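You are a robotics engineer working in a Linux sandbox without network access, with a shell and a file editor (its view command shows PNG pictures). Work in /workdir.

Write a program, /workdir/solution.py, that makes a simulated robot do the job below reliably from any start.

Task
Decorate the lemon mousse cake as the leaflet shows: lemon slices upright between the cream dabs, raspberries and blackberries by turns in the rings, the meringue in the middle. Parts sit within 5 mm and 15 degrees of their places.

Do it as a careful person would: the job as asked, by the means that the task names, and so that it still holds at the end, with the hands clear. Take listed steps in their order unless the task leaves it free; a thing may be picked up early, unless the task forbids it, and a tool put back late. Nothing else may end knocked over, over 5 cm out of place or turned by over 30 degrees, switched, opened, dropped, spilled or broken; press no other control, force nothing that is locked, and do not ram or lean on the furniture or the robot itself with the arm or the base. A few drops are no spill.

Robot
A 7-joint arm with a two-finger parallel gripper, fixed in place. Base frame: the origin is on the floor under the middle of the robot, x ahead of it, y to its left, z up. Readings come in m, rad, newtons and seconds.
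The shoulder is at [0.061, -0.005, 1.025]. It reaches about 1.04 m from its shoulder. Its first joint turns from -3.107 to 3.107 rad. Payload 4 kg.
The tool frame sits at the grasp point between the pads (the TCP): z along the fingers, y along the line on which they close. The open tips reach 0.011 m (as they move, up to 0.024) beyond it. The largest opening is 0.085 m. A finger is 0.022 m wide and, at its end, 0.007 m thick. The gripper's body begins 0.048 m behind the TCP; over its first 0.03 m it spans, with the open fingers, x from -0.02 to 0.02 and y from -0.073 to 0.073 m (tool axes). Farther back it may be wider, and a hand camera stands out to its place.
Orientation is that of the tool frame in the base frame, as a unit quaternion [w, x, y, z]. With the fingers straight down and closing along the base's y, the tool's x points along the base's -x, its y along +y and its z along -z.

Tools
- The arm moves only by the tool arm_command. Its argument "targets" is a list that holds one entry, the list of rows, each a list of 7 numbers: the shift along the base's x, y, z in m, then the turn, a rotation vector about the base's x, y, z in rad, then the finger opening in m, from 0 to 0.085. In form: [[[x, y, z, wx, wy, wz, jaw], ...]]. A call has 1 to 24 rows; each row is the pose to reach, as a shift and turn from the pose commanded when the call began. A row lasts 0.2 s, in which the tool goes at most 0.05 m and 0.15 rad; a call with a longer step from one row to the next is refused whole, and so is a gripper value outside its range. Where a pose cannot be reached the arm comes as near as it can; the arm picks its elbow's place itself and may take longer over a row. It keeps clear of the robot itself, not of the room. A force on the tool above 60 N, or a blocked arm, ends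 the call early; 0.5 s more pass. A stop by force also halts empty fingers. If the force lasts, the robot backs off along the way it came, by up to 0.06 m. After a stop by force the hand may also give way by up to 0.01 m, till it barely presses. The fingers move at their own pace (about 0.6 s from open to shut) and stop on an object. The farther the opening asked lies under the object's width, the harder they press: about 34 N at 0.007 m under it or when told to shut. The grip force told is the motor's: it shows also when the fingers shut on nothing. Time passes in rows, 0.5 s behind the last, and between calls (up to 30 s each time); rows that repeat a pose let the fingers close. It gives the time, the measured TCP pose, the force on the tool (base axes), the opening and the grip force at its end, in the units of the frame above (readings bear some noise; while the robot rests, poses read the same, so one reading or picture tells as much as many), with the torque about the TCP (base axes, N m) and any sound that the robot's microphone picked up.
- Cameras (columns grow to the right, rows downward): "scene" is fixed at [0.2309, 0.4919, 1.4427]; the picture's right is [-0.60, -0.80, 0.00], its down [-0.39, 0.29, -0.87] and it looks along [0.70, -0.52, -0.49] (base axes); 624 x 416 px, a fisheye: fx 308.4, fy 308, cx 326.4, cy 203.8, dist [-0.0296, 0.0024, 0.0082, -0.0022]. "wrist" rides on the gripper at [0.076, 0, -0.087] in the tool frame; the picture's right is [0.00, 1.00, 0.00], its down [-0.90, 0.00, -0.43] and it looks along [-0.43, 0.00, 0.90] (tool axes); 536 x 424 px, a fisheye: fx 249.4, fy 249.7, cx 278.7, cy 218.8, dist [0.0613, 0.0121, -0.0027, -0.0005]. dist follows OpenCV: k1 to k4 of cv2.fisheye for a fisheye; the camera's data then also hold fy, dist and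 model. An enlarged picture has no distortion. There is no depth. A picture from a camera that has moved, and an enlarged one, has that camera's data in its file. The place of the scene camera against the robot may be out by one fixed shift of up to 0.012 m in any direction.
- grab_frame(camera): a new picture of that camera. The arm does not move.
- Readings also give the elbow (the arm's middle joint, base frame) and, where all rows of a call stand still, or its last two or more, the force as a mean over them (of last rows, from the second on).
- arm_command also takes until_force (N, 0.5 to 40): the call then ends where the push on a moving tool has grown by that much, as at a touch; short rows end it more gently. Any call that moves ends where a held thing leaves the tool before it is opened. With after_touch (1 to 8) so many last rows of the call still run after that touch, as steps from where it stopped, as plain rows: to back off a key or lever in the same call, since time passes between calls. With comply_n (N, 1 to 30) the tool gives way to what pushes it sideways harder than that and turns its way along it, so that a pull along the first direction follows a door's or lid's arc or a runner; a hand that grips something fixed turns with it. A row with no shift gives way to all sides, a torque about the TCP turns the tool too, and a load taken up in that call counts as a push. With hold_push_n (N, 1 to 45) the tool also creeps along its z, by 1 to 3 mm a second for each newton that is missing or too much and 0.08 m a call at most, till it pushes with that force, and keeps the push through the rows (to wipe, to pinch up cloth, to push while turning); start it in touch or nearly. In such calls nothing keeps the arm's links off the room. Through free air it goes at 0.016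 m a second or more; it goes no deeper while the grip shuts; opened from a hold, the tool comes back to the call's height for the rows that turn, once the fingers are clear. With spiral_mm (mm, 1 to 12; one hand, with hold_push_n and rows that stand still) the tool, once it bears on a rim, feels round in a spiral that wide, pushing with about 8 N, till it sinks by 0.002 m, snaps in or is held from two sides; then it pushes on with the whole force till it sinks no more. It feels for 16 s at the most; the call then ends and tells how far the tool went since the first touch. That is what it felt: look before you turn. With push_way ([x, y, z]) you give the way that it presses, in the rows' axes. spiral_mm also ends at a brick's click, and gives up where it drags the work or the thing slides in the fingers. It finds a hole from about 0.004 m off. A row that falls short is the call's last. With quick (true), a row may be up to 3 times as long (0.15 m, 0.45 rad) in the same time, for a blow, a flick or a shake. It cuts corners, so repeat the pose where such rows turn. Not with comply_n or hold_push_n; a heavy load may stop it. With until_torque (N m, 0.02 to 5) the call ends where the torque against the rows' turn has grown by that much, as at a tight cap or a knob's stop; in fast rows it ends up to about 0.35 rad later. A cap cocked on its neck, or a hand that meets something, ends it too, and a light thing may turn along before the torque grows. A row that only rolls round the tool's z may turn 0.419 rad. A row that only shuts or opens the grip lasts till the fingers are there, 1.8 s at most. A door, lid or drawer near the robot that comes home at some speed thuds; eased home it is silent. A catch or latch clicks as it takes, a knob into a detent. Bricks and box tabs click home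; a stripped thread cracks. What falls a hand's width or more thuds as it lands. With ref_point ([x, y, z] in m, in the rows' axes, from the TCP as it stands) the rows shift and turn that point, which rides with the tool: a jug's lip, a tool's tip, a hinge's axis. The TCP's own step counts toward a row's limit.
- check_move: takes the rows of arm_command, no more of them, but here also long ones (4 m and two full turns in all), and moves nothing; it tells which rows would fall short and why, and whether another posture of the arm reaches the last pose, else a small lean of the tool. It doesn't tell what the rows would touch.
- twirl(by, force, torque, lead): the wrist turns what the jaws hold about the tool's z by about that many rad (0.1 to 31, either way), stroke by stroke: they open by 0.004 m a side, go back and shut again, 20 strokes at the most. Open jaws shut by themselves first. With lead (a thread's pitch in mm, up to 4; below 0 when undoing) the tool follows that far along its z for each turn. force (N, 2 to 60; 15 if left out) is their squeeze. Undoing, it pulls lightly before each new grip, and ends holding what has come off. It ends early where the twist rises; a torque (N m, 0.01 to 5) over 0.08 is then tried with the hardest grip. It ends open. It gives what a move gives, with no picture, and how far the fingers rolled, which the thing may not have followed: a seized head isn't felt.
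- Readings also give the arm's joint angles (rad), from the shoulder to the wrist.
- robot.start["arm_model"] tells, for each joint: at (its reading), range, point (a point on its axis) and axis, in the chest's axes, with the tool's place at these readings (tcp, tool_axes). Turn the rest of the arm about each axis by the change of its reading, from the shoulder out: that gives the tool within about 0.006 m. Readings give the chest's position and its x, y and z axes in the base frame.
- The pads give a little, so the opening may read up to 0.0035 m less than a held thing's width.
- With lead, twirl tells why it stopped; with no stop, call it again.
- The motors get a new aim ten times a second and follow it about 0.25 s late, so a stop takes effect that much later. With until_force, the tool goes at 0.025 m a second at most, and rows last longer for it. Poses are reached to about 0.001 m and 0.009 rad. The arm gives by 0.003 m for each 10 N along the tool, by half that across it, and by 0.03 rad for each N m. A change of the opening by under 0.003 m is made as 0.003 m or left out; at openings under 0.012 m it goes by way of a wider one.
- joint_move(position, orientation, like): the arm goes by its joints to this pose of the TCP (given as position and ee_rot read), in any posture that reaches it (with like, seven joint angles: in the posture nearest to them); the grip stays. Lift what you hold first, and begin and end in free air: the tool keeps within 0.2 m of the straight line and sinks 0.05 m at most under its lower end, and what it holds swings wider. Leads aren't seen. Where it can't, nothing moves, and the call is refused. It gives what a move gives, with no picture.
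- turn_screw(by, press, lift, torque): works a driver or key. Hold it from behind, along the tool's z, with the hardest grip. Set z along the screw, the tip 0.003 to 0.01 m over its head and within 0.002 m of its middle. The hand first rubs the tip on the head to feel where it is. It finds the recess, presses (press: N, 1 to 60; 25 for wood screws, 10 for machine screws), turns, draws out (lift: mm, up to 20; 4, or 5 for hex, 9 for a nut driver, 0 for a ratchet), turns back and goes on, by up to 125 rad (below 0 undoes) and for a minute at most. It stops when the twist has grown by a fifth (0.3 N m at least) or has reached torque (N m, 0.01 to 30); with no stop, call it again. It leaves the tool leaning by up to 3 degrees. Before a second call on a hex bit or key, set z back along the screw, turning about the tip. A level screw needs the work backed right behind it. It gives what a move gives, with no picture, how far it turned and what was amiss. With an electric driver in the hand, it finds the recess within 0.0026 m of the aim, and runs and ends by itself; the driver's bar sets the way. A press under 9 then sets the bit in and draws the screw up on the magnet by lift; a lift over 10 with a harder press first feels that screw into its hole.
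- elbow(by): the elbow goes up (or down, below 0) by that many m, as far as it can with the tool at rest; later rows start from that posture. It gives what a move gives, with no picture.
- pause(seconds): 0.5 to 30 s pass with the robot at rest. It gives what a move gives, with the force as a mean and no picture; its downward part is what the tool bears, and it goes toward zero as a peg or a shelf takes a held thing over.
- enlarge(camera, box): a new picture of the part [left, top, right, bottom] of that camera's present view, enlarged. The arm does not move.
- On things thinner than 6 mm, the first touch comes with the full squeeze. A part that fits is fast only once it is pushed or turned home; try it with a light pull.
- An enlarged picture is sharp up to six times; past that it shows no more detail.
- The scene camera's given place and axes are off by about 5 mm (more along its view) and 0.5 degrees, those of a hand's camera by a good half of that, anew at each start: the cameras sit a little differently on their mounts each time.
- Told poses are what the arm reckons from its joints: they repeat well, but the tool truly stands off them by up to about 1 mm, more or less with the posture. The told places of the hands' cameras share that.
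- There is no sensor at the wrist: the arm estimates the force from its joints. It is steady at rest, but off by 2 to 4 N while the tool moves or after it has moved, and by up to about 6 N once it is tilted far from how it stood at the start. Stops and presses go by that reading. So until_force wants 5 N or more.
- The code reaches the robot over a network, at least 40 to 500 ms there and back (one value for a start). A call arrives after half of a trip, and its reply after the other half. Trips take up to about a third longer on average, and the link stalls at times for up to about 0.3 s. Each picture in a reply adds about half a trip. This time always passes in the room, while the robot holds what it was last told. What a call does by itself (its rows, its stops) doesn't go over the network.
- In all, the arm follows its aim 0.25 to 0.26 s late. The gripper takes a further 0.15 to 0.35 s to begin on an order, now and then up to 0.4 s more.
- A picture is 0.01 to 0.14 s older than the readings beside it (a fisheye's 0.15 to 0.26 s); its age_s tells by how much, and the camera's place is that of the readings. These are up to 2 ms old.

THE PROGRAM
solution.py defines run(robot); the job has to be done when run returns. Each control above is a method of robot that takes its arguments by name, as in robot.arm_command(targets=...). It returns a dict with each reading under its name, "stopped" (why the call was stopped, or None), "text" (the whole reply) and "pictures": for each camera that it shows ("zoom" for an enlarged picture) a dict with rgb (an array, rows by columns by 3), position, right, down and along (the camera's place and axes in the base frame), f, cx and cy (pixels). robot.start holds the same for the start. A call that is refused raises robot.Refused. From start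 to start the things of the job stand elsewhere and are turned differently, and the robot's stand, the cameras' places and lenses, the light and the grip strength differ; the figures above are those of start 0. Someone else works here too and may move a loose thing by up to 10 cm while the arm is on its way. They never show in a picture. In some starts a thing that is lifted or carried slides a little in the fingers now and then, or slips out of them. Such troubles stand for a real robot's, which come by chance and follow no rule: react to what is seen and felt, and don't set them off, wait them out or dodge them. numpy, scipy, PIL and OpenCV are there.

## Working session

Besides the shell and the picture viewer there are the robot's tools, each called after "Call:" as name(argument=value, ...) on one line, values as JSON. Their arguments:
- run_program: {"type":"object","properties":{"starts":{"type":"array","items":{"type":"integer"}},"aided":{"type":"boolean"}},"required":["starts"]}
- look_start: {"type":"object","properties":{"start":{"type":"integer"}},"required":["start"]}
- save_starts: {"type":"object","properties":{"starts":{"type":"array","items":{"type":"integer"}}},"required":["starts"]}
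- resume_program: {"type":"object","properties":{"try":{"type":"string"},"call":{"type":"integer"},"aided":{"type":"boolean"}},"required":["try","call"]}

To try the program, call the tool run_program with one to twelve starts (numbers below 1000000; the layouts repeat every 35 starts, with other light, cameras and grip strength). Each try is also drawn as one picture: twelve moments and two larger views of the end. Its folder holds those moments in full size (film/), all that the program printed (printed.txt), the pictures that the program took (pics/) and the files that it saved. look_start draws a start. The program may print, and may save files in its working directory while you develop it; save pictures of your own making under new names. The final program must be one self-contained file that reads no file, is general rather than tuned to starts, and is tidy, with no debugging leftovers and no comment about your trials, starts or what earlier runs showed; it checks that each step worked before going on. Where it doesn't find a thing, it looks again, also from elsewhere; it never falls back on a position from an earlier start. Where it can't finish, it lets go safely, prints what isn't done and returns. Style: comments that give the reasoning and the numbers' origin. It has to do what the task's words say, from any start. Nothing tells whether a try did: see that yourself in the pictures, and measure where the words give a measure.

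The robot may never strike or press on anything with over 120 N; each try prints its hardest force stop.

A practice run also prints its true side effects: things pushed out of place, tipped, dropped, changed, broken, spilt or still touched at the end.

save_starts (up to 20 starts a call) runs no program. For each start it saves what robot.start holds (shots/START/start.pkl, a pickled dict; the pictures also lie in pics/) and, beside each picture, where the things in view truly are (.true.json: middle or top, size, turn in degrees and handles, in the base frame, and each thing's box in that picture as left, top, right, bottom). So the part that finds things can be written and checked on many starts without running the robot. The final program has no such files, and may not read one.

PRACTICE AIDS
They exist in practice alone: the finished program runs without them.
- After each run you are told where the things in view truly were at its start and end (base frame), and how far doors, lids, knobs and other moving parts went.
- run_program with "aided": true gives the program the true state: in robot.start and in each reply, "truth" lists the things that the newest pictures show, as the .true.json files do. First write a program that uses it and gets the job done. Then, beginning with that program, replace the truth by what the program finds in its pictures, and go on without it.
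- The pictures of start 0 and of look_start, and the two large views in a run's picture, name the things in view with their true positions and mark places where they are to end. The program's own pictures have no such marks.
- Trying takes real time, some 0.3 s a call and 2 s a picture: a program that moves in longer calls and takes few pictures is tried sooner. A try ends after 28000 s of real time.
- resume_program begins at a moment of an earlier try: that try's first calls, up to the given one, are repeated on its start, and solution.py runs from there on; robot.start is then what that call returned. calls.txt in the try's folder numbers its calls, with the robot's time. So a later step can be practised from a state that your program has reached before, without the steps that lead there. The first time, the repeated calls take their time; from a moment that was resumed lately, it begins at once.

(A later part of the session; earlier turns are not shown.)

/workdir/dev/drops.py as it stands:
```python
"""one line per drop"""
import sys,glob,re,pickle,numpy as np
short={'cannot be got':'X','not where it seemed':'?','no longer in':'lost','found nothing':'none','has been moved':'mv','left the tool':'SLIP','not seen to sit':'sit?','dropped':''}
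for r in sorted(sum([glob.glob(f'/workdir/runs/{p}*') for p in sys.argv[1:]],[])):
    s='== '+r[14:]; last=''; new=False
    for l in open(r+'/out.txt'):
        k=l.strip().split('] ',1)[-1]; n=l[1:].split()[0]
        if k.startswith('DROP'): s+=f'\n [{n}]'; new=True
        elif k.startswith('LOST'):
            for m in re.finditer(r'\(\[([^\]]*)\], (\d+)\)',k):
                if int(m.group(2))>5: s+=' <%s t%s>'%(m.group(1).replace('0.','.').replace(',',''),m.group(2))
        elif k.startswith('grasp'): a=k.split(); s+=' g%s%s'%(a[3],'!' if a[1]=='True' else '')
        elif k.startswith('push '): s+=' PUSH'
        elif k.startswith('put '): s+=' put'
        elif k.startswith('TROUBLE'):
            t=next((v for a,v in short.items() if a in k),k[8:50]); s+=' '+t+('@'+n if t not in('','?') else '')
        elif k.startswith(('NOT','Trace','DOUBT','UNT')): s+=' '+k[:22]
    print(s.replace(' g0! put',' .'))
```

```bash
cd /workdir/dev && python score.py 028; python drops.py 028
```

```text
028_start37 OK   m 0.0 | l 0.7 0.8 1.3 1.2 1.1 0.7 | r 0.8 0.6 0.9 | b 1.1 1.0 0.6
028_start38 OK   m 0.0 | l 1.3 1.1 0.7 1.3 0.6 1.2 | r 1.0 1.1 1.0 | b 0.8 0.6 0.5
028_start39 OK   m 1.0 | l 0.7 0.7 0.5 1.1 1.0 1.2 | r 1.1 0.5 0.9 | b 1.2 1.4 1.1
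028_start40 OK   m 0.0 | l 0.9 0.9 0.9 0.9 0.9 0.7 | r 0.8 0.9 0.8 | b 1.8 0.9 0.6
028_start42 OK   m 1.0 | l 1.4 0.9 0.8 0.9 0.6 1.2 | r 0.7 0.5 0.9 | b 1.5 0.5 1.5
028_start55 OK   m 1.0 | l 0.6 1.3 0.6 0.9 1.1 1.1 | r 1.3 1.0 1.5 | b 1.1 0.8 0.5
== 028_start37 . . . . . . g0! SLIP@234 .
 [265]  . . . g0 . . . g0 g0 . DOUBT lemon slice 3 er DOUBT raspberry 9 err  DOUBT raspberry 7 err  DOUBT blackberry 10 er DOUBT blackberry 12 er DOUBT lemon slice 3 er DOUBT raspberry 7 err  DOUBT raspberry 9 err  DOUBT blackberry 10 er
== 028_start38 . . . SLIP@100 <.42 .445 .756 t59> X@120 . .
 [170]  <.42 .445 .756 t59> <.37 .517 .76 t19> X@190 . .
 [240]  <.42 .445 .756 t59> <.37 .517 .76 t19> . . g1 lost@375 <.419 .446 .756 t60> PUSH a move ended early: stopped in row 3: the @399 g2 none@454 <.442 .454 .748 t92> g2 g1 g1
 [582]  <.174 .628 .742 t90> g1 . . . . g0 g0 . . . DOUBT raspberry 9 err  DOUBT blackberry 12 er DOUBT raspberry 9 err  DOUBT blackberry 12 er
== 028_start39 . .
 [67]  . .
 [131]  . . .
 [230]  <.248 .56 .756 t59> . . ? ? ? ? g1! put . . . . g0 g0 . . DOUBT blackberry 10 er DOUBT blackberry 10 er
== 028_start40 g0! SLIP@26 put . . .
 [133]  . .
 [197]  . . . . . . . g0 . g0 . DOUBT blackberry 12 er DOUBT blackberry 12 er
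== 028_start42 . . .
 [96]  . .
 [161]  . . .
 [260]  . g1! put . . g0 g0 . . g0 . . DOUBT raspberry 9 err  DOUBT raspberry 7 err  DOUBT blackberry 12 er DOUBT blackberry 10 er DOUBT raspberry 9 err  DOUBT raspberry 7 err  DOUBT blackberry 10 er DOUBT blackberry 12 er
== 028_start55 . . . . . .
 [197]  <.326 .479 .76 t19> .
 [227]  <.321 .485 .756 t57> X@247 .
 [263]  <.321 .485 .756 t57> . X@317 PUSH a move ended early: stopped in row 3: the @327 PUSH g1 the lemon slice is not where it was at [0.@348 g1 the lemon slice is not where it was at [0.@357 g1 PUSH g2 g1 . . . . . . . DOUBT lemon slice 6 er DOUBT lemon slice 2 er DOUBT raspberry 8 err  DOUBT raspberry 7 err  DOUBT blackberry 10 er DOUBT blackberry 12 er DOUBT lemon slice 6 er DOUBT raspberry 8 err  DOUBT raspberry 7 err  DOUBT blackberry 10 er DOUBT blackberry 12 er
```

```bash
cd /workdir/dev && ls && wc -l src/*.py && cat build.sh && cat src/10_base.py src/20_arm.py
```

```text
_core.py
a.png
b.png
base.py
berries.pkl
brief.py
build.sh
collect.py
drops.py
ed.py
harness.py
lib.py
m.py
m_scene.png
m_wrist.png
mont.py
mounts.pkl
py
qbase.py
score.py
slides.py
src
src_018
src_022
src_025
t1.py
t2.py
t_cake.py
t_cal.py
t_chain.py
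t_chg.py
t_cmd.py
t_f.py
t_f2.py
t_face.py
t_find.py
t_h.py
t_hand.py
t_insp.py
t_insp2.py
t_insp3.py
t_insp4.py
t_insp5.py
t_leaf.py
t_m.py
t_mer.py
t_mer2.py
t_p.py
t_plan.py
t_prof.py
t_push.py
t_s.py
t_side.py
t_side2.py
t_slip.py
t_t.py
t_tip.py
t_x.py
tab.py
x_drop.py
x_drop2.py
x_drop3.py
x_drop4.py
x_drop5.py
x_touch.py
    90 src/10_base.py
   201 src/20_arm.py
   126 src/30_view.py
    64 src/40_edges.py
   162 src/50_cake.py
   247 src/60_parts.py
   181 src/65_faces.py
   358 src/70_table.py
   220 src/80_plan.py
   431 src/90_job.py
  2080 total
#!/bin/bash
# build.sh extra... : concatenates the sources, the extra files and the harness into solution.py
cd /workdir/dev; cat src/*.py "$@" harness.py > ../solution.py; python -c "import ast;ast.parse(open('/workdir/solution.py').read())"
from contextlib import suppress
from dataclasses import dataclass
from functools import cached_property, lru_cache
from itertools import product

import cv2
import numpy as np
from scipy import ndimage
from scipy.spatial.transform import Rotation

UP = np.array([0.0, 0.0, 1.0])


class Trouble(Exception):
    """A step did not go as planned; the job looks again and tries anew."""


def cheapest(options):
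    """Of (cost, thing) pairs the cheapest."""
    return min(options, key=lambda option: option[0], default=(np.inf, None))


def unit(v):
    return v / np.linalg.norm(v, axis=-1, keepdims=True)


def wrap(angle):
    return (angle + np.pi) % (2 * np.pi) - np.pi


def level(angle):
    """The level unit vector(s) with this heading."""
    return np.stack([np.cos(angle), np.sin(angle), np.zeros_like(angle, float)], -1)


def heading(v):
    return np.arctan2(v[..., 1], v[..., 0])


def gap(a, b):
    """The distance of two points as seen from above."""
    return np.linalg.norm((a - b)[..., :2], axis=-1)


def angle_between(a, b):
    return np.arccos(np.clip(a @ b, -1, 1))


def turn(rotvec):
    return Rotation.from_rotvec(rotvec).as_matrix()


def rotvec(matrix):
    return Rotation.from_matrix(matrix).as_rotvec()


def around(count):
    return np.arange(count) * 2 * np.pi / count


def tool_axes(psi, pitch=0.0):
    """Fingers down, camera towards heading psi; pitch swings the tips towards the camera."""
    ahead = level(psi)
    x = np.cos(pitch) * ahead + np.sin(pitch) * UP
    z = np.sin(pitch) * ahead - np.cos(pitch) * UP
    return np.column_stack([x, np.cross(z, x), z])


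@dataclass
class Pose:
    p: np.ndarray
    R: np.ndarray

    def __call__(self, points):
        return points @ self.R.T + self.p

    def __mul__(self, other):
        return Pose(self(other.p), self.R @ other.R)

    def inverse(self):
        return Pose(-self.R.T @ self.p, self.R.T)

    def shifted(self, by):
        return Pose(self.p + by, self.R)

    def nudged(self, step):
        """Shifted by step[:3] and turned about its own origin by step[3:]."""
        return Pose(self.p + step[:3], turn(step[3:]) @ self.R)


# ------------------------------------------------------------------ hand and arm

OPEN = 0.085


def tip_depth(opening):
    """How far the tips reach beyond the TCP: 11 mm open, 24 mm shut, on a 57.5 mm link's arc."""
    return np.sqrt(0.0575 ** 2 - (opening / 2 - 0.0057) ** 2) - 0.033


def box_points(low, high, spacing):
    """Points all over the faces of a box."""
    ticks = [np.linspace(a, b, 2 + int(abs(b - a) / spacing)) for a, b in zip(low, high)]
    grid = np.stack(np.meshgrid(*ticks), -1).reshape(-1, 3)
    return grid[(np.isclose(grid, low) | np.isclose(grid, high)).any(1)]


def finger_boxes(opening):
    """The fingers as boxes (low corner, high corner, point spacing) in the tool frame.

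    They follow the robot's description and the hand camera's picture.
    """
    tip, half = tip_depth(opening), opening / 2
    sizes = [(0.011, half + 0.0075, tip - 0.038, tip, 0.005),  # the pad and what backs it
             (0.011, half + 0.014, tip - 0.038, tip - 0.005, 0.007),
             (0.015, half + 0.031, tip - 0.066, tip - 0.033, 0.011)]
    # The outer link, some 14 mm thick, runs from the finger to a crank that turns as it shuts.
    crank = 0.575 - np.arcsin((half - 0.0057) / 0.0575)
    for y, z in np.linspace([half + 0.0257, tip - 0.051],
                            [0.0306 + 0.0317 * np.cos(crank), 0.0317 * np.sin(crank) - 0.0835], 5):
        sizes.append((0.021, y + 0.008, z - 0.016, z + 0.008, 0.014))
    boxes = [((-x, half, low), (x, outer, high), spacing) for x, outer, low, high, spacing in sizes]
    return boxes + [(np.multiply(low, [1, -1, 1]), np.multiply(high, [1, -1, 1]), spacing)
                    for low, high, spacing in boxes]


# The rest of the hand is given about 5 mm more than it has.
BULK = [((-0.023, -0.045, -0.100), (0.023, 0.045, -0.045), 0.015),   # knuckles
        ((-0.033, -0.040, -0.100), (0.033, 0.040, -0.070), 0.020),   # palm
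        ((-0.047, -0.047, -0.330), (0.047, 0.047, -0.090), 0.030),   # body, wrist
        ((-0.058, -0.021, -0.129), (-0.033, 0.021, -0.081), 0.020),  # plug
        ((0.058, -0.022, -0.122), (0.103, 0.022, -0.076), 0.015),    # camera
        ((0.035, -0.049, -0.179), (0.082, 0.049, -0.136), 0.020)]    # its mount


@lru_cache
def hand_points(*openings):
    """Points all over the hand, with the fingers at each of these openings."""
    return np.vstack([box_points(*box) for box in sum(map(finger_boxes, openings), BULK)])


class Arm:
    """Moves the tool and knows where the arm reaches."""

    def __init__(self, robot):
        self.robot = robot
        self.read(robot.start)
        self.aim, self.opening = self.pose, min(self.width, OPEN)
        model = robot.start["arm_model"]
        joints = np.array(model["point"])
        self.shoulder = joints[1] + robot.start["chest position"]
        self.upper_arm = np.linalg.norm(joints[3] - joints[1])
        self.forearm = np.linalg.norm(joints[5] - joints[3])
        self.hand = np.linalg.norm(model["tcp"] - joints[5])
        # 8 mm short of the stretched arm leaves the elbow bent by 0.3 rad.
        self.reach = self.upper_arm + self.forearm - 0.008

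    def read(self, reply):
        w, x, y, z = reply["ee_rot"]
        self.pose = Pose(np.array(reply["position"], float),
                         Rotation.from_quat([x, y, z, w]).as_matrix())
        self.width, self.squeeze = reply["grip_width"], reply["grip_force"]
        self.push = reply.get("mean force", reply["contact_force"])[2]
        self.angles = reply["joint angles"]

    def wrist(self, pose):
        """The wrist's place as seen from the shoulder."""
        return pose.p - self.hand * pose.R[:, 2] - self.shoulder

    def joints(self, pose):
        """Elbow bend and the three wrist angles, with the elbow straight above the arm's line."""
        a, b, wrist = self.upper_arm, self.forearm, self.wrist(pose)
        elbow = np.arccos(np.clip((wrist @ wrist - a * a - b * b) / (2 * a * b), -1, 1))
        slope = (np.arctan2(np.hypot(*wrist[:2]), wrist[2]) + elbow
                 - np.arctan2(b * np.sin(elbow), a + b * np.cos(elbow)))
        out = level(heading(wrist))
        forearm = np.sin(slope) * out + np.cos(slope) * UP
        x, y, z = pose.R.T
        hinge = unit(np.cross(forearm, z) + 1e-9)
        return (elbow, angle_between(hinge, np.cross(UP, out)), angle_between(forearm, z),
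                np.arctan2(x @ hinge, -y @ hinge))

    def strain(self, pose):
        """0 for an easy posture, growing towards the joints' ends, infinite if out of reach.

        The bounds keep 0.15 to 0.35 rad from the ends in arm_model and from the straight wrist.
        """
        if np.linalg.norm(self.wrist(pose)) > self.reach:
            return np.inf
        elbow, twist, bend, roll = self.joints(pose)
        if elbow > 2.35 or twist > 1.6 or not 0.35 < bend < 1.88 or abs(roll) > 2.7:
            return np.inf
        return (max(0, 0.6 - elbow) + max(0, 0.7 - bend) + max(0, bend - 1.65)
                + max(0, abs(roll) - 2.0) + 0.05 * abs(roll))

    def lean_and_heading(self, pose, roll):
        """Splits a tool's turn into a lean and a heading, unwound as the last joint is."""
        across = np.cross(-UP, pose.R[:, 2])
        lean = across * angle_between(-UP, pose.R[:, 2]) / max(np.linalg.norm(across), 1e-9)
        near = heading(self.wrist(pose)) + roll
        return np.r_[lean, near + wrap(heading(turn(-lean) @ pose.R[:, 0]) - near)]

    def path(self, goal, height=None, step=0.04):
        """Poses one row apart up to goal: straight, or by way of that height of the TCP."""
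        start = self.lean_and_heading(self.aim, self.angles[6])
        end = self.lean_and_heading(goal, self.joints(goal)[3])
        corners = [np.r_[self.aim.p, start], np.r_[goal.p, end]]
        if height is not None:
            corners[1:1] = [np.r_[c[:2], max(c[2], height), c[3:]] for c in corners]
        poses = []
        for a, b in zip(corners, corners[1:]):
            rows = max(np.linalg.norm((b - a)[:3]) / step, np.linalg.norm((b - a)[3:]) / 0.12)
            for c in np.linspace(a, b, int(np.ceil(rows)) + 1)[1:]:
                poses.append(self.drawn_in(Pose(c[:3], turn(c[3:6]) @ tool_axes(c[6]))))
        return poses[:-1] + [goal]

    def drawn_in(self, pose):
        """The pose, drawn level towards the shoulder as far as the arm's length demands."""
        wrist = self.wrist(pose)
        excess = np.hypot(*wrist[:2]) - np.sqrt(max(self.reach ** 2 - wrist[2] ** 2, 0))
        return pose.shifted(-max(excess, 0) * level(heading(wrist)))

    def command(self, poses, **options):
        """One call. Its rows count from the pose last commanded, which self.aim keeps track of."""
        rows = [[*(pose.p - self.aim.p), *rotvec(pose.R @ self.aim.R.T), self.opening]
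                for pose in poses]
        try:
            reply = self.robot.arm_command(targets=[np.array(rows).tolist()], **options)
        except self.robot.Refused as refusal:
            raise Trouble(f"a move was refused: {refusal}")
        self.read(reply)
        miss = np.r_[self.pose.p - poses[-1].p, rotvec(self.pose.R @ poses[-1].R.T)]
        if reply["stopped"] or np.linalg.norm(miss[:3]) > 0.005 or np.linalg.norm(miss[3:]) > 0.05:
            self.aim = self.pose
            raise Trouble(f"a move ended early: {reply['stopped'] or 'out of reach'}")
        # The arm stops some 0.3 mm off at random; only what persists is worth correcting.
        self.aim = poses[-1].nudged(0.25 * miss)

    def follow(self, poses, opening=None):
        """Runs through the poses and lets the arm settle for two rows at the last."""
        if opening is not None:
            self.opening = opening
        for first in range(0, len(poses), 22):
            batch = poses[first:first + 22]
            self.command(batch + batch[-1:] * 2)

    def move(self, goal, step=0.04, opening=None):
        self.follow(self.path(goal, step=step), opening)

    def lower(self, goal):
        """A short move among things, which ends at a touch. 8 N is twice the force's error."""
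        self.command(self.path(goal, step=0.015) + [goal] * 2, until_force=8)

    def untangle(self):
        """Near the base the shoulder may turn round backwards, and its joint soon meets its end.

        Then the arm rises and changes to the posture that the reach above is reckoned for.
        Tells whether it has moved.
        """
        way = heading(self.wrist(self.pose))
        if self.angles[1] > 0 or abs(wrap(self.angles[0] - way)) < 1.5:
            return False
        height = max(self.shoulder[2] + 0.05, self.aim.p[2])
        with suppress(Trouble):  # at a joint's end it still rises, if not quite straight
            self.move(Pose(np.r_[self.aim.p[:2], height], self.aim.R))
        goal = Pose(0.53 * level(way) + height * UP, tool_axes(way))
        elbow, _, bend, roll = self.joints(goal)
        x, y, z, w = Rotation.from_matrix(goal.R).as_quat().tolist()
        if self.pose.p[2] > self.shoulder[2] - 0.05:  # joint_move may sink by 0.05 m
            with suppress(self.robot.Refused):
                self.read(self.robot.joint_move(
                    position=goal.p.tolist(), orientation=[w, x, y, z],
                    like=[float(angle) for angle in (way, 0.4, 0, elbow, 0, bend, roll)]))
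                self.aim = self.pose
        say('UNTANGLE', np.array(self.angles))  #DBG
        return True

    def jaws(self, opening):
        self.opening = opening
        self.command([self.aim])

    def squeezes(self, count):
        """Fresh readings of the grip force: up to 0.2 N if empty, else good to about 0.35 N."""
        for _ in range(count):
            self.read(self.robot.pause(seconds=0.5))
            yield self.squeeze

    def feels_something(self):
        return self.squeeze > 0.35 or any(squeeze > 0.35 for squeeze in self.squeezes(8))
```

```bash
cd /workdir/dev && cat src/90_job.py
```

```text
# ------------------------------------------------------------------ the job

class Job:
    """Looks, takes one part a step nearer to its place, looks again; and so on till all is done."""

    def __init__(self, robot):
        self.arm = Arm(robot)
        self.camera = Camera(robot, self.arm)
        # A fit to a picture that shows something unforeseen may fail in numpy or OpenCV, too.
        self.mishaps = (Trouble, robot.Refused, ValueError, cv2.error)
        self.world = self.planner = None
        self.overview = None  # the last picture of the whole table
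        self.held = None      # the part in the fingers, in the tool frame
        self.missing = None   # the kind of a part that has just gone astray
        self.leads = []       # guesses at where such a part may lie
        self.failed = []      # the guesses at which nothing was found
        self.balked = []      # the parts that were found but not picked up, once for each attempt
        self.latest = self.arm.shoulder  # where a part was last taken or set aside

    def travel(self, goal, opening=None):
        if opening is not None and not self.held:
            self.arm.opening = opening
        self.arm.follow(self.planner.route(goal, self.held))
        if self.arm.untangle():
            self.arm.follow(self.planner.route(goal, self.held))

    def look_from(self, target, eyes, **options):
        self.travel(self.planner.viewpoint(target, eyes, **options))

    def inward(self, point):
        return level(heading(self.arm.shoulder - point))

    # Looking

    def find_cake(self):
        """Looks round from above, beginning ahead and to the left, where the scene camera is."""
        self.arm.untangle()
        height = self.arm.shoulder[2] + 0.08
        for way in (0.6, 0.2, 1.0, -0.2, 1.4):
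            goal = Pose(0.5 * level(way) + height * UP, tool_axes(way, 0.3))
            self.arm.follow(self.arm.path(goal, height), OPEN)
            cake = find_cake(self.camera.frame())
            if cake is not None:
                return cake
        raise Trouble("the cake is nowhere to be seen")

    def get_bearings(self):
        """Finds the cake, measures the camera's mount on it, and looks what stands round it."""
        self.world = World(self.find_cake(), self.arm.shoulder)
        self.planner = Planner(self.arm, self.camera, self.world)
        middle, views = self.world.cake.p, []
        for swing in (1.4, -1.4):
            aside = 0.03 * level(heading(-self.inward(middle)) + swing)
            self.look_from(middle, [(0, middle + aside + 0.24 * UP)], swings=[swing], back=0.4)
            _Rec.tag = 'cake'  #DBG
            views.append(self.camera.zoom(middle, 0.13))
        _Rec.tag = 'tips'  #DBG
        fingers = self.camera.zoom(self.arm.pose(np.array([0.005, 0, 0.005])), 0.06)
        cake = calibrate(self.camera, views, fingers)
        # The ring nearest to the robot gets a raspberry, as the front one does on the leaflet.
        sixths = round((heading(self.inward(cake.p)) - heading(cake.R[:, 0])) / (np.pi / 3) - 0.5)
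        self.world.cake = Pose(cake.p, turn(sixths * np.pi / 3 * UP) @ cake.R)
        say('cake', cake.p, 'mount', (self.camera.mount.p - self.camera.told_mount.p) * 1e3, 'white', self.camera.white)  #DBG
        self.look_from(cake.p, [(0, cake.p + 0.36 * UP)], back=0.45)
        _Rec.tag = 'leaflet'  #DBG
        self.world.read_table(self.camera.frame())

    def survey(self, aside=0.0):
        """Maps the table from above the cake, or from that far to one side of it."""
        world = self.world
        inward = self.inward(world.cake.p)
        over = world.cake.p + aside * np.cross(UP, inward)
        self.look_from(over, [(10 * by, over + by * inward + (0.32 if aside else 0.40) * UP)
                              for by in (0.06, 0.12, 0.18)], back=0.08)
        _Rec.tag = 'survey'  #DBG
        view = self.camera.frame()
        if not world.track_cake(view):
            raise Trouble("the cake is not to be made out")
        world.read_table(view)
        say('survey', world.cake.p, [sum(p.kind is k for p in world.loose) for k in (MERINGUE, SLICE, RASPBERRY, BLACKBERRY)], 'strays', len(world.strays), 'placed', len(world.placed), 'board', bool(world.board), 'rack', bool(world.rack), 'leaflet', bool(world.leaflet))  #DBG
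        if not aside:
            if self.missing and self.overview:
                self.leads += world.changes(self.overview, view, self.missing)
                say('leads', [(np.round(p.middle, 3), err(p)) for p in self.leads])  #DBG
            self.overview = view

    def from_above(self, middle):
        """Two close views of a point, 0.11 m apart."""
        inward = self.inward(middle)
        self.look_from(middle, [(3 * by, middle + by * inward + 0.26 * UP)
                                for by in (0.02, 0.06, 0.10, 0.14)])
        _Rec.tag = 'A ' + _Rec.kind  #DBG
        first = self.camera.zoom(middle, 0.075)
        self.look_from(middle, [(-0.2 * way @ inward, first.eye.p + 0.11 * way)
                                for way in level(around(12))])
        _Rec.tag = 'B ' + _Rec.kind  #DBG
        return [first, self.camera.zoom(middle, 0.075)]

    def from_the_sides(self, middle, radius, ways):
        """Two views at 32 degrees to the plumb line, from two of the (cost, level way) pairs."""
        views = []
        for _ in range(2):
            self.look_from(middle, [(cost, middle + 0.135 * way + 0.215 * UP) for cost, way in ways],
                           swings=np.arange(-2.4, 2.5, 0.3), back=0.35)
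            _Rec.tag = 'side ' + _Rec.kind  #DBG
            views.append(self.camera.zoom(middle, radius))
            taken = level(heading(views[0].eye.p - middle))
            # A third of a turn on is best: no face is edge-on to both, and depths come out well.
            ways = [(cost + abs(way @ taken + 0.5), way) for cost, way in ways if way @ taken < 0.6]
        return views

    def examine(self, guess):
        """Measures a part and what lies next to it from close by, and returns it."""
        world, kind, middle = self.world, guess.kind, guess.middle
        _Rec.kind = kind.name  #DBG
        ways = level(around(12) + heading(guess.pose.R[:, 0]))
        if kind is SLICE:
            # From 30 degrees to either side of a face's normal, both views show it well.
            views = self.from_the_sides(middle, 0.065, [
                (4 * abs(abs(way @ guess.pose.R[:, 1]) - 0.87), way) for way in ways])
        elif kind is MERINGUE and world.on_cake(guess):  # from above, glare may mimic it
            views = self.from_the_sides(middle, 0.065, [(0, way) for way in ways])
        else:
            views = self.from_above(middle)
        # Measuring the cake in the same views cancels much of their errors.
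        if world.on_cake(guess) and not any(map(world.track_cake, views)):
            raise Trouble("the cake has been moved")
        world.forget(guess, ROUGH)
        if kind is SLICE:
            near = [part for part in world.decoration
                    if part.kind is SLICE and gap(part.middle, middle) < 0.08]
            found = world.slices(views, middle, 0.045, [guess] + near)
        else:
            found = []
            for other in [guess] + world.loose:
                if other.kind is not SLICE and gap(other.middle, middle) < 0.055:
                    with suppress(Trouble):
                        found.append(world.locate(other, views))
        found = [part for part in found if not world.is_placed(part)]
        world.note(found)
        _, part = cheapest((gap(part.middle, middle), part) for part in found if part.kind is kind)
        if part is None:
            raise Trouble(f"the {kind.name} is not where it seemed")
        return part

    def inspect(self):
        """Looks the whole cake over. What does not clearly sit at its place counts as a stray."""
        world = self.world
        _Rec.kind = 'cake'  #DBG
        views = self.from_the_sides(world.cake.p, 0.11, [
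            (0, way) for way in level(around(6) + heading(world.cake.R[:, 0]))])
        if not all(world.track_cake(view) for view in views):
            raise Trouble("the cake has been moved")
        goals = world.decoration
        found = world.slices(views, world.cake.p, CAKE_RADIUS,
                             [goal for goal in goals if goal.kind is SLICE])
        for goal in goals:
            if goal.kind is not SLICE:
                with suppress(Trouble):
                    found.append(world.locate(goal, views))
        for place, goal in zip(world.placed[:], goals):
            if not any(sits(part, goal) for part in found):
                say('DOUBT', place.kind.name, PLACES.index(place), err(goal))  #DBG
                world.placed.remove(place)
                world.strays.append(goal)
        world.note([part for part in found if part.kind is SLICE])

    def likeliest(self, kind):
        """The most promising guess at a part of this kind, and its cost, which failures raise."""
        world = self.world
        # If all else fails: from above, a slice next to the cake does not stand out from it.
        beside = [Part(SLICE, Pose(world.cake.p + 0.125 * level(way) - CAKE_HEIGHT * UP,
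                                   turn((way + QUARTER) * UP))) for way in around(12)]
        # What lies astray on the cake comes first, as it may be in the way.
        ranks = ((-2, filter(world.on_cake, world.strays + world.loose)), (0, world.strays),
                 (0.3, world.loose), (1.5, self.leads + self.failed + self.balked), (4, beside))
        return cheapest((rank + times(part, self.failed) + 0.3 * times(part, self.balked)
                         + 0.2 * gap(part.middle, self.latest), part)
                        for rank, parts in ranks for part in parts if part.kind is kind)

    def choose(self, kind):
        """The part to go for next. If none is promising, it first looks from the sides."""
        best = self.likeliest(kind)
        for aside in (0.2, -0.2):
            if best[0] > 2:
                with suppress(Trouble):
                    self.survey(aside)
                best = cheapest([best, self.likeliest(kind)])
        if best[1] is None:
            raise Trouble(f"no {kind.name} is to be seen")
        say('choose', best[0], best[1].middle)  #DBG
        return best[1]

    # Handling

    def close_on(self, grip):
        """Closes the fingers just so far that the part is felt.

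        The fingers stop up to 1 mm off the opening asked, and a berry bursts if they are asked
        to go 1 mm further than it lets them. So each try begins clear of the part.
        """
        for press in grip.presses:
            if abs(self.arm.opening - grip.near) > 0.001:
                self.arm.jaws(grip.near)
            self.arm.jaws(grip.width - press)
            felt = [self.arm.squeeze, *self.arm.squeezes(3)]
            say('close', grip.width - press, self.arm.width, felt)  #DBG
            if np.mean(felt) > 0.5:
                return
        raise Trouble("the fingers found nothing")

    def look_again(self, part):
        """The part as it shows from just over it: someone may have moved it."""
        kind = part.kind
        if kind is SLICE and gap(part.middle, self.world.cake.p) < PLATE_RADIUS + 0.05:
            return part  # its patch of yellow runs into the cake's
        _Rec.tag = 'hover ' + kind.name  #DBG
        view = self.camera.zoom(part.middle, 0.05)
        planes = self.world.outline([view], part, 0.004)
        off = np.abs(plane_offsets(planes, part)[1])
        say('hover', len(planes), np.median(off) * 1e3 if len(off) else None, err(part))  #DBG
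        if len(planes) < 6 or np.median(off) > 0.002:
            raise Trouble(f"the {kind.name} has been moved")
        # This near, a round part's edges halve the error. A slice's face has told it better.
        if part.upright and kind is not SLICE and not self.world.on_cake(part):
            for reach in (0.003, 0.0015):
                part, _ = fit_planes(edge_planes(view, part, reach), part, [0.002, 0.002, 0], [0] * 3)
        say('refit', err(part))  #DBG
        return part

    def pick(self, part, hand, grip):
        """Takes the part with this pose of the hand and lifts it."""
        arm = self.arm
        self.travel(backed_off(hand, HOVER), grip.wide)
        seen = self.look_again(part)
        hand = hand.shifted(seen.pose.p - part.pose.p)
        arm.lower(hand)
        self.world.forget(part)
        self.latest = part.middle
        # Closing brings the part into the middle between the pads.
        pose = arm.pose.inverse() * seen.pose
        self.held = Part(part.kind, pose.shifted([0, -pose(grip.waist * UP)[1], 0]), grip)
        self.close_on(grip)
        say('closed', err(self.held.moved(arm.pose)))  #DBG
        arm.move(backed_off(hand, HOVER), step=0.015)
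        self.check_hold()
        say('lifted', err(self.held.moved(arm.pose)))  #DBG

    def push(self, part, start, end):
        """Pushes a part out of a nook where the fingers cannot get round it."""
        self.travel(start.shifted(HOVER * UP), 0.0)
        self.arm.lower(start)
        self.world.forget(part)
        self.latest = end.p
        self.arm.lower(end)
        self.arm.move(end.shifted(HOVER * UP), step=0.015)

    def check_hold(self):
        if not self.arm.feels_something():
            raise Trouble(f"the {self.held.kind.name} is no longer in the fingers")

    def let_go(self, hand, part):
        """Lowers the held part till it touches, or at most to this pose, and lets it go.

        It may have slid down in the fingers. The arm's push grows by 3 N for each mm, its
        reading wanders by 1 N, and the cake dents from 7 N: so 1 mm steps, and a stop at 2.5 N.
        """
        arm, pushes = self.arm, []
        for height in np.arange(9, -1, -1) * 0.001:
            arm.move(backed_off(hand, height), step=0.015)
            pushes.append(arm.push)
            if arm.push - np.median(pushes) > 2.5:
                break
        say('pushes', np.round(pushes, 1), err(self.held.moved(arm.pose)))  #DBG
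        grip, self.held = self.held.grip, None
        self.world.strays.append(part)
        arm.jaws(grip.free)
        arm.move(backed_off(hand, HOVER), step=0.015)

    def put(self, place):
        """Brings the held part to its place, with a fresh look at the cake twice on the way."""
        world, arm = self.world, self.arm
        _, hand = self.planner.onto_cake(self.held, place, world.blocks())
        if hand is None:
            return self.put_aside()
        self.planner.detours = 0
        goal = world.cake.inverse() * hand
        say('put', PLACES.index(place), 'heading', np.degrees(wrap(heading(hand.R[:, 0]) - heading(hand.p))))  #DBG
        self.travel(backed_off(hand, HOVER))
        for height in (0.012, 0):
            before = world.cake
            _Rec.tag = 'over%d ' % (height * 1e3) + place.kind.name  #DBG
            if not world.track_cake(self.camera.frame()) or gap(world.cake.p, before.p) > 0.005:
                raise Trouble("the cake has been moved")
            self.check_hold()
            say('over', (world.cake.p - before.p) * 1e3, fit_cake.quality, err(self.held.moved(arm.pose)))  #DBG
            hand = world.cake * goal
            if height:
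                arm.lower(backed_off(hand, height))
        part = place.moved(world.cake)
        self.let_go(hand, part)
        with suppress(Trouble):
            self.examine(part)
        if place not in world.placed:
            self.missing = part.kind
            self.failed.append(part)
            raise Trouble(f"the {part.kind.name} is not seen to sit right")

    def put_aside(self):
        """Sets the held part down on bare table."""
        planner, blocks = self.planner, self.world.blocks()
        _, hand = planner.onto_table(self.held, planner.sites(self.arm.pose.p, blocks), blocks)
        if hand is None:
            raise Trouble("there is no room on the table")
        planner.detours += 1
        part = self.held.moved(hand)
        self.latest = part.middle
        say('aside', part.pose.p, 'tilt', np.degrees(part.tilt))  #DBG
        self.travel(backed_off(hand, HOVER))
        self.check_hold()
        self.arm.lower(backed_off(hand, 0.012))
        self.let_go(hand, part.moved(Pose((self.world.table - part.points[:, 2].min()) * UP, np.eye(3))))

    def get_clear(self):
        """Finds out whether a part is still held, and lifts the hand clear."""
        arm = self.arm
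        if self.held and not arm.feels_something():
            self.camera.frame(); say('LOST', [(t['centre'], t['tilt']) for t in _Rec.truth or () if self.held.kind.name in t['name'] and 'rack' not in t['name']], self.arm.pose.p)  #DBG
            lost, self.held = self.held, None
            self.missing = lost.kind
            arm.jaws(lost.grip.free)
        if self.planner.room(arm.pose, self.world.blocks()) < 0.02:
            with suppress(Trouble):
                arm.move(backed_off(arm.aim, HOVER), step=0.015)
        arm.untangle()

    # The order of things

    def open_places(self, kind):
        return [place for place in PLACES if place.kind is kind and place not in self.world.placed]

    def place_for(self, kind, near=None):
        """The open place nearest to a point, or else the farthest out, while there is most room."""
        def distance(place):
            middle = self.world.cake(place.middle)
            return -gap(middle, self.arm.shoulder) if near is None else gap(middle, near)

        return min(self.open_places(kind), key=distance)

    def step(self, kind):
        """One attempt to bring a part of this kind nearer to a place."""
        world = self.world
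        self.survey()
        if self.held:
            return self.put(self.place_for(self.held.kind))
        if self.missing is SLICE:  # from above it does not show on the glaze
            self.inspect()
        self.missing = None
        guess = self.choose(kind)
        self.failed.append(guess)
        part = self.examine(guess)
        if world.is_placed(part) or not self.open_places(kind):
            return
        self.failed.pop()
        place = self.place_for(kind, part.middle if world.on_cake(part) else None)
        world.forget(part)  # it is not in its own way
        grasp, stroke = self.planner.grasp(part, place), None
        # Pushing is the last resort: with its neighbours gone, the part may yet be taken.
        if not world.on_cake(part) and times(part, self.balked) > bool(grasp):
            stroke = self.planner.push(part)
        (world.strays if world.on_cake(part) else world.loose).append(part)
        self.balked.append(part)
        if stroke:
            return self.push(part, *stroke)
        if not grasp:
            raise Trouble(f"the {kind.name} cannot be got at")
        hand, grip, direct = grasp
        self.pick(part, hand, grip)
        self.balked.pop()
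        self.put(place) if direct else self.put_aside()

    def persist(self, action, done, tries):
        """Repeats an action till it is done, or till it has come to nothing so often in a row."""
        troubles = 0
        for _ in range(3 * tries):
            if done() or troubles >= tries:
                break
            try:
                if self.planner:
                    self.planner.troubles = troubles
                    self.get_clear()
                say('---', troubles)  #DBG
                action()
                troubles = 0
            except self.mishaps as mishap:
                say('TROUBLE', mishap if isinstance(mishap, Trouble) else _tb.format_exc(), 'at', self.arm.pose.p, _Rec.tag)  #DBG
                troubles += 1

    def attempt(self, action, tries):
        """Tells whether the action has run through in one of so many tries."""
        results = []
        self.persist(lambda: results.append(action()), lambda: results, tries)
        return bool(results)

    def run(self):
        if not self.attempt(self.get_bearings, 4):
            return print("Not done: the cake was not found, and nothing has been touched.")
        for last in (False, False, True):
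            for kind in (MERINGUE, SLICE, RASPBERRY, BLACKBERRY):
                self.persist(lambda: self.step(kind), lambda: not self.open_places(kind), 10)
                self.attempt(self.empty_hand, 3)
            # Placing one part may have disturbed another.
            if last or (self.attempt(self.final_look, 3) and len(self.world.placed) == len(PLACES)):
                break
        self.attempt(self.survey, 3)  # this leaves the hand high above the table
        for place in PLACES:
            if place not in self.world.placed:
                print(f"Not done: a {place.kind.name} is missing from its place.")
        report(self)  #DBG

    def empty_hand(self):
        if self.held:
            self.put_aside()

    def final_look(self):
        self.survey()
        self.inspect()


def run(robot):
    Job(robot).run()
```

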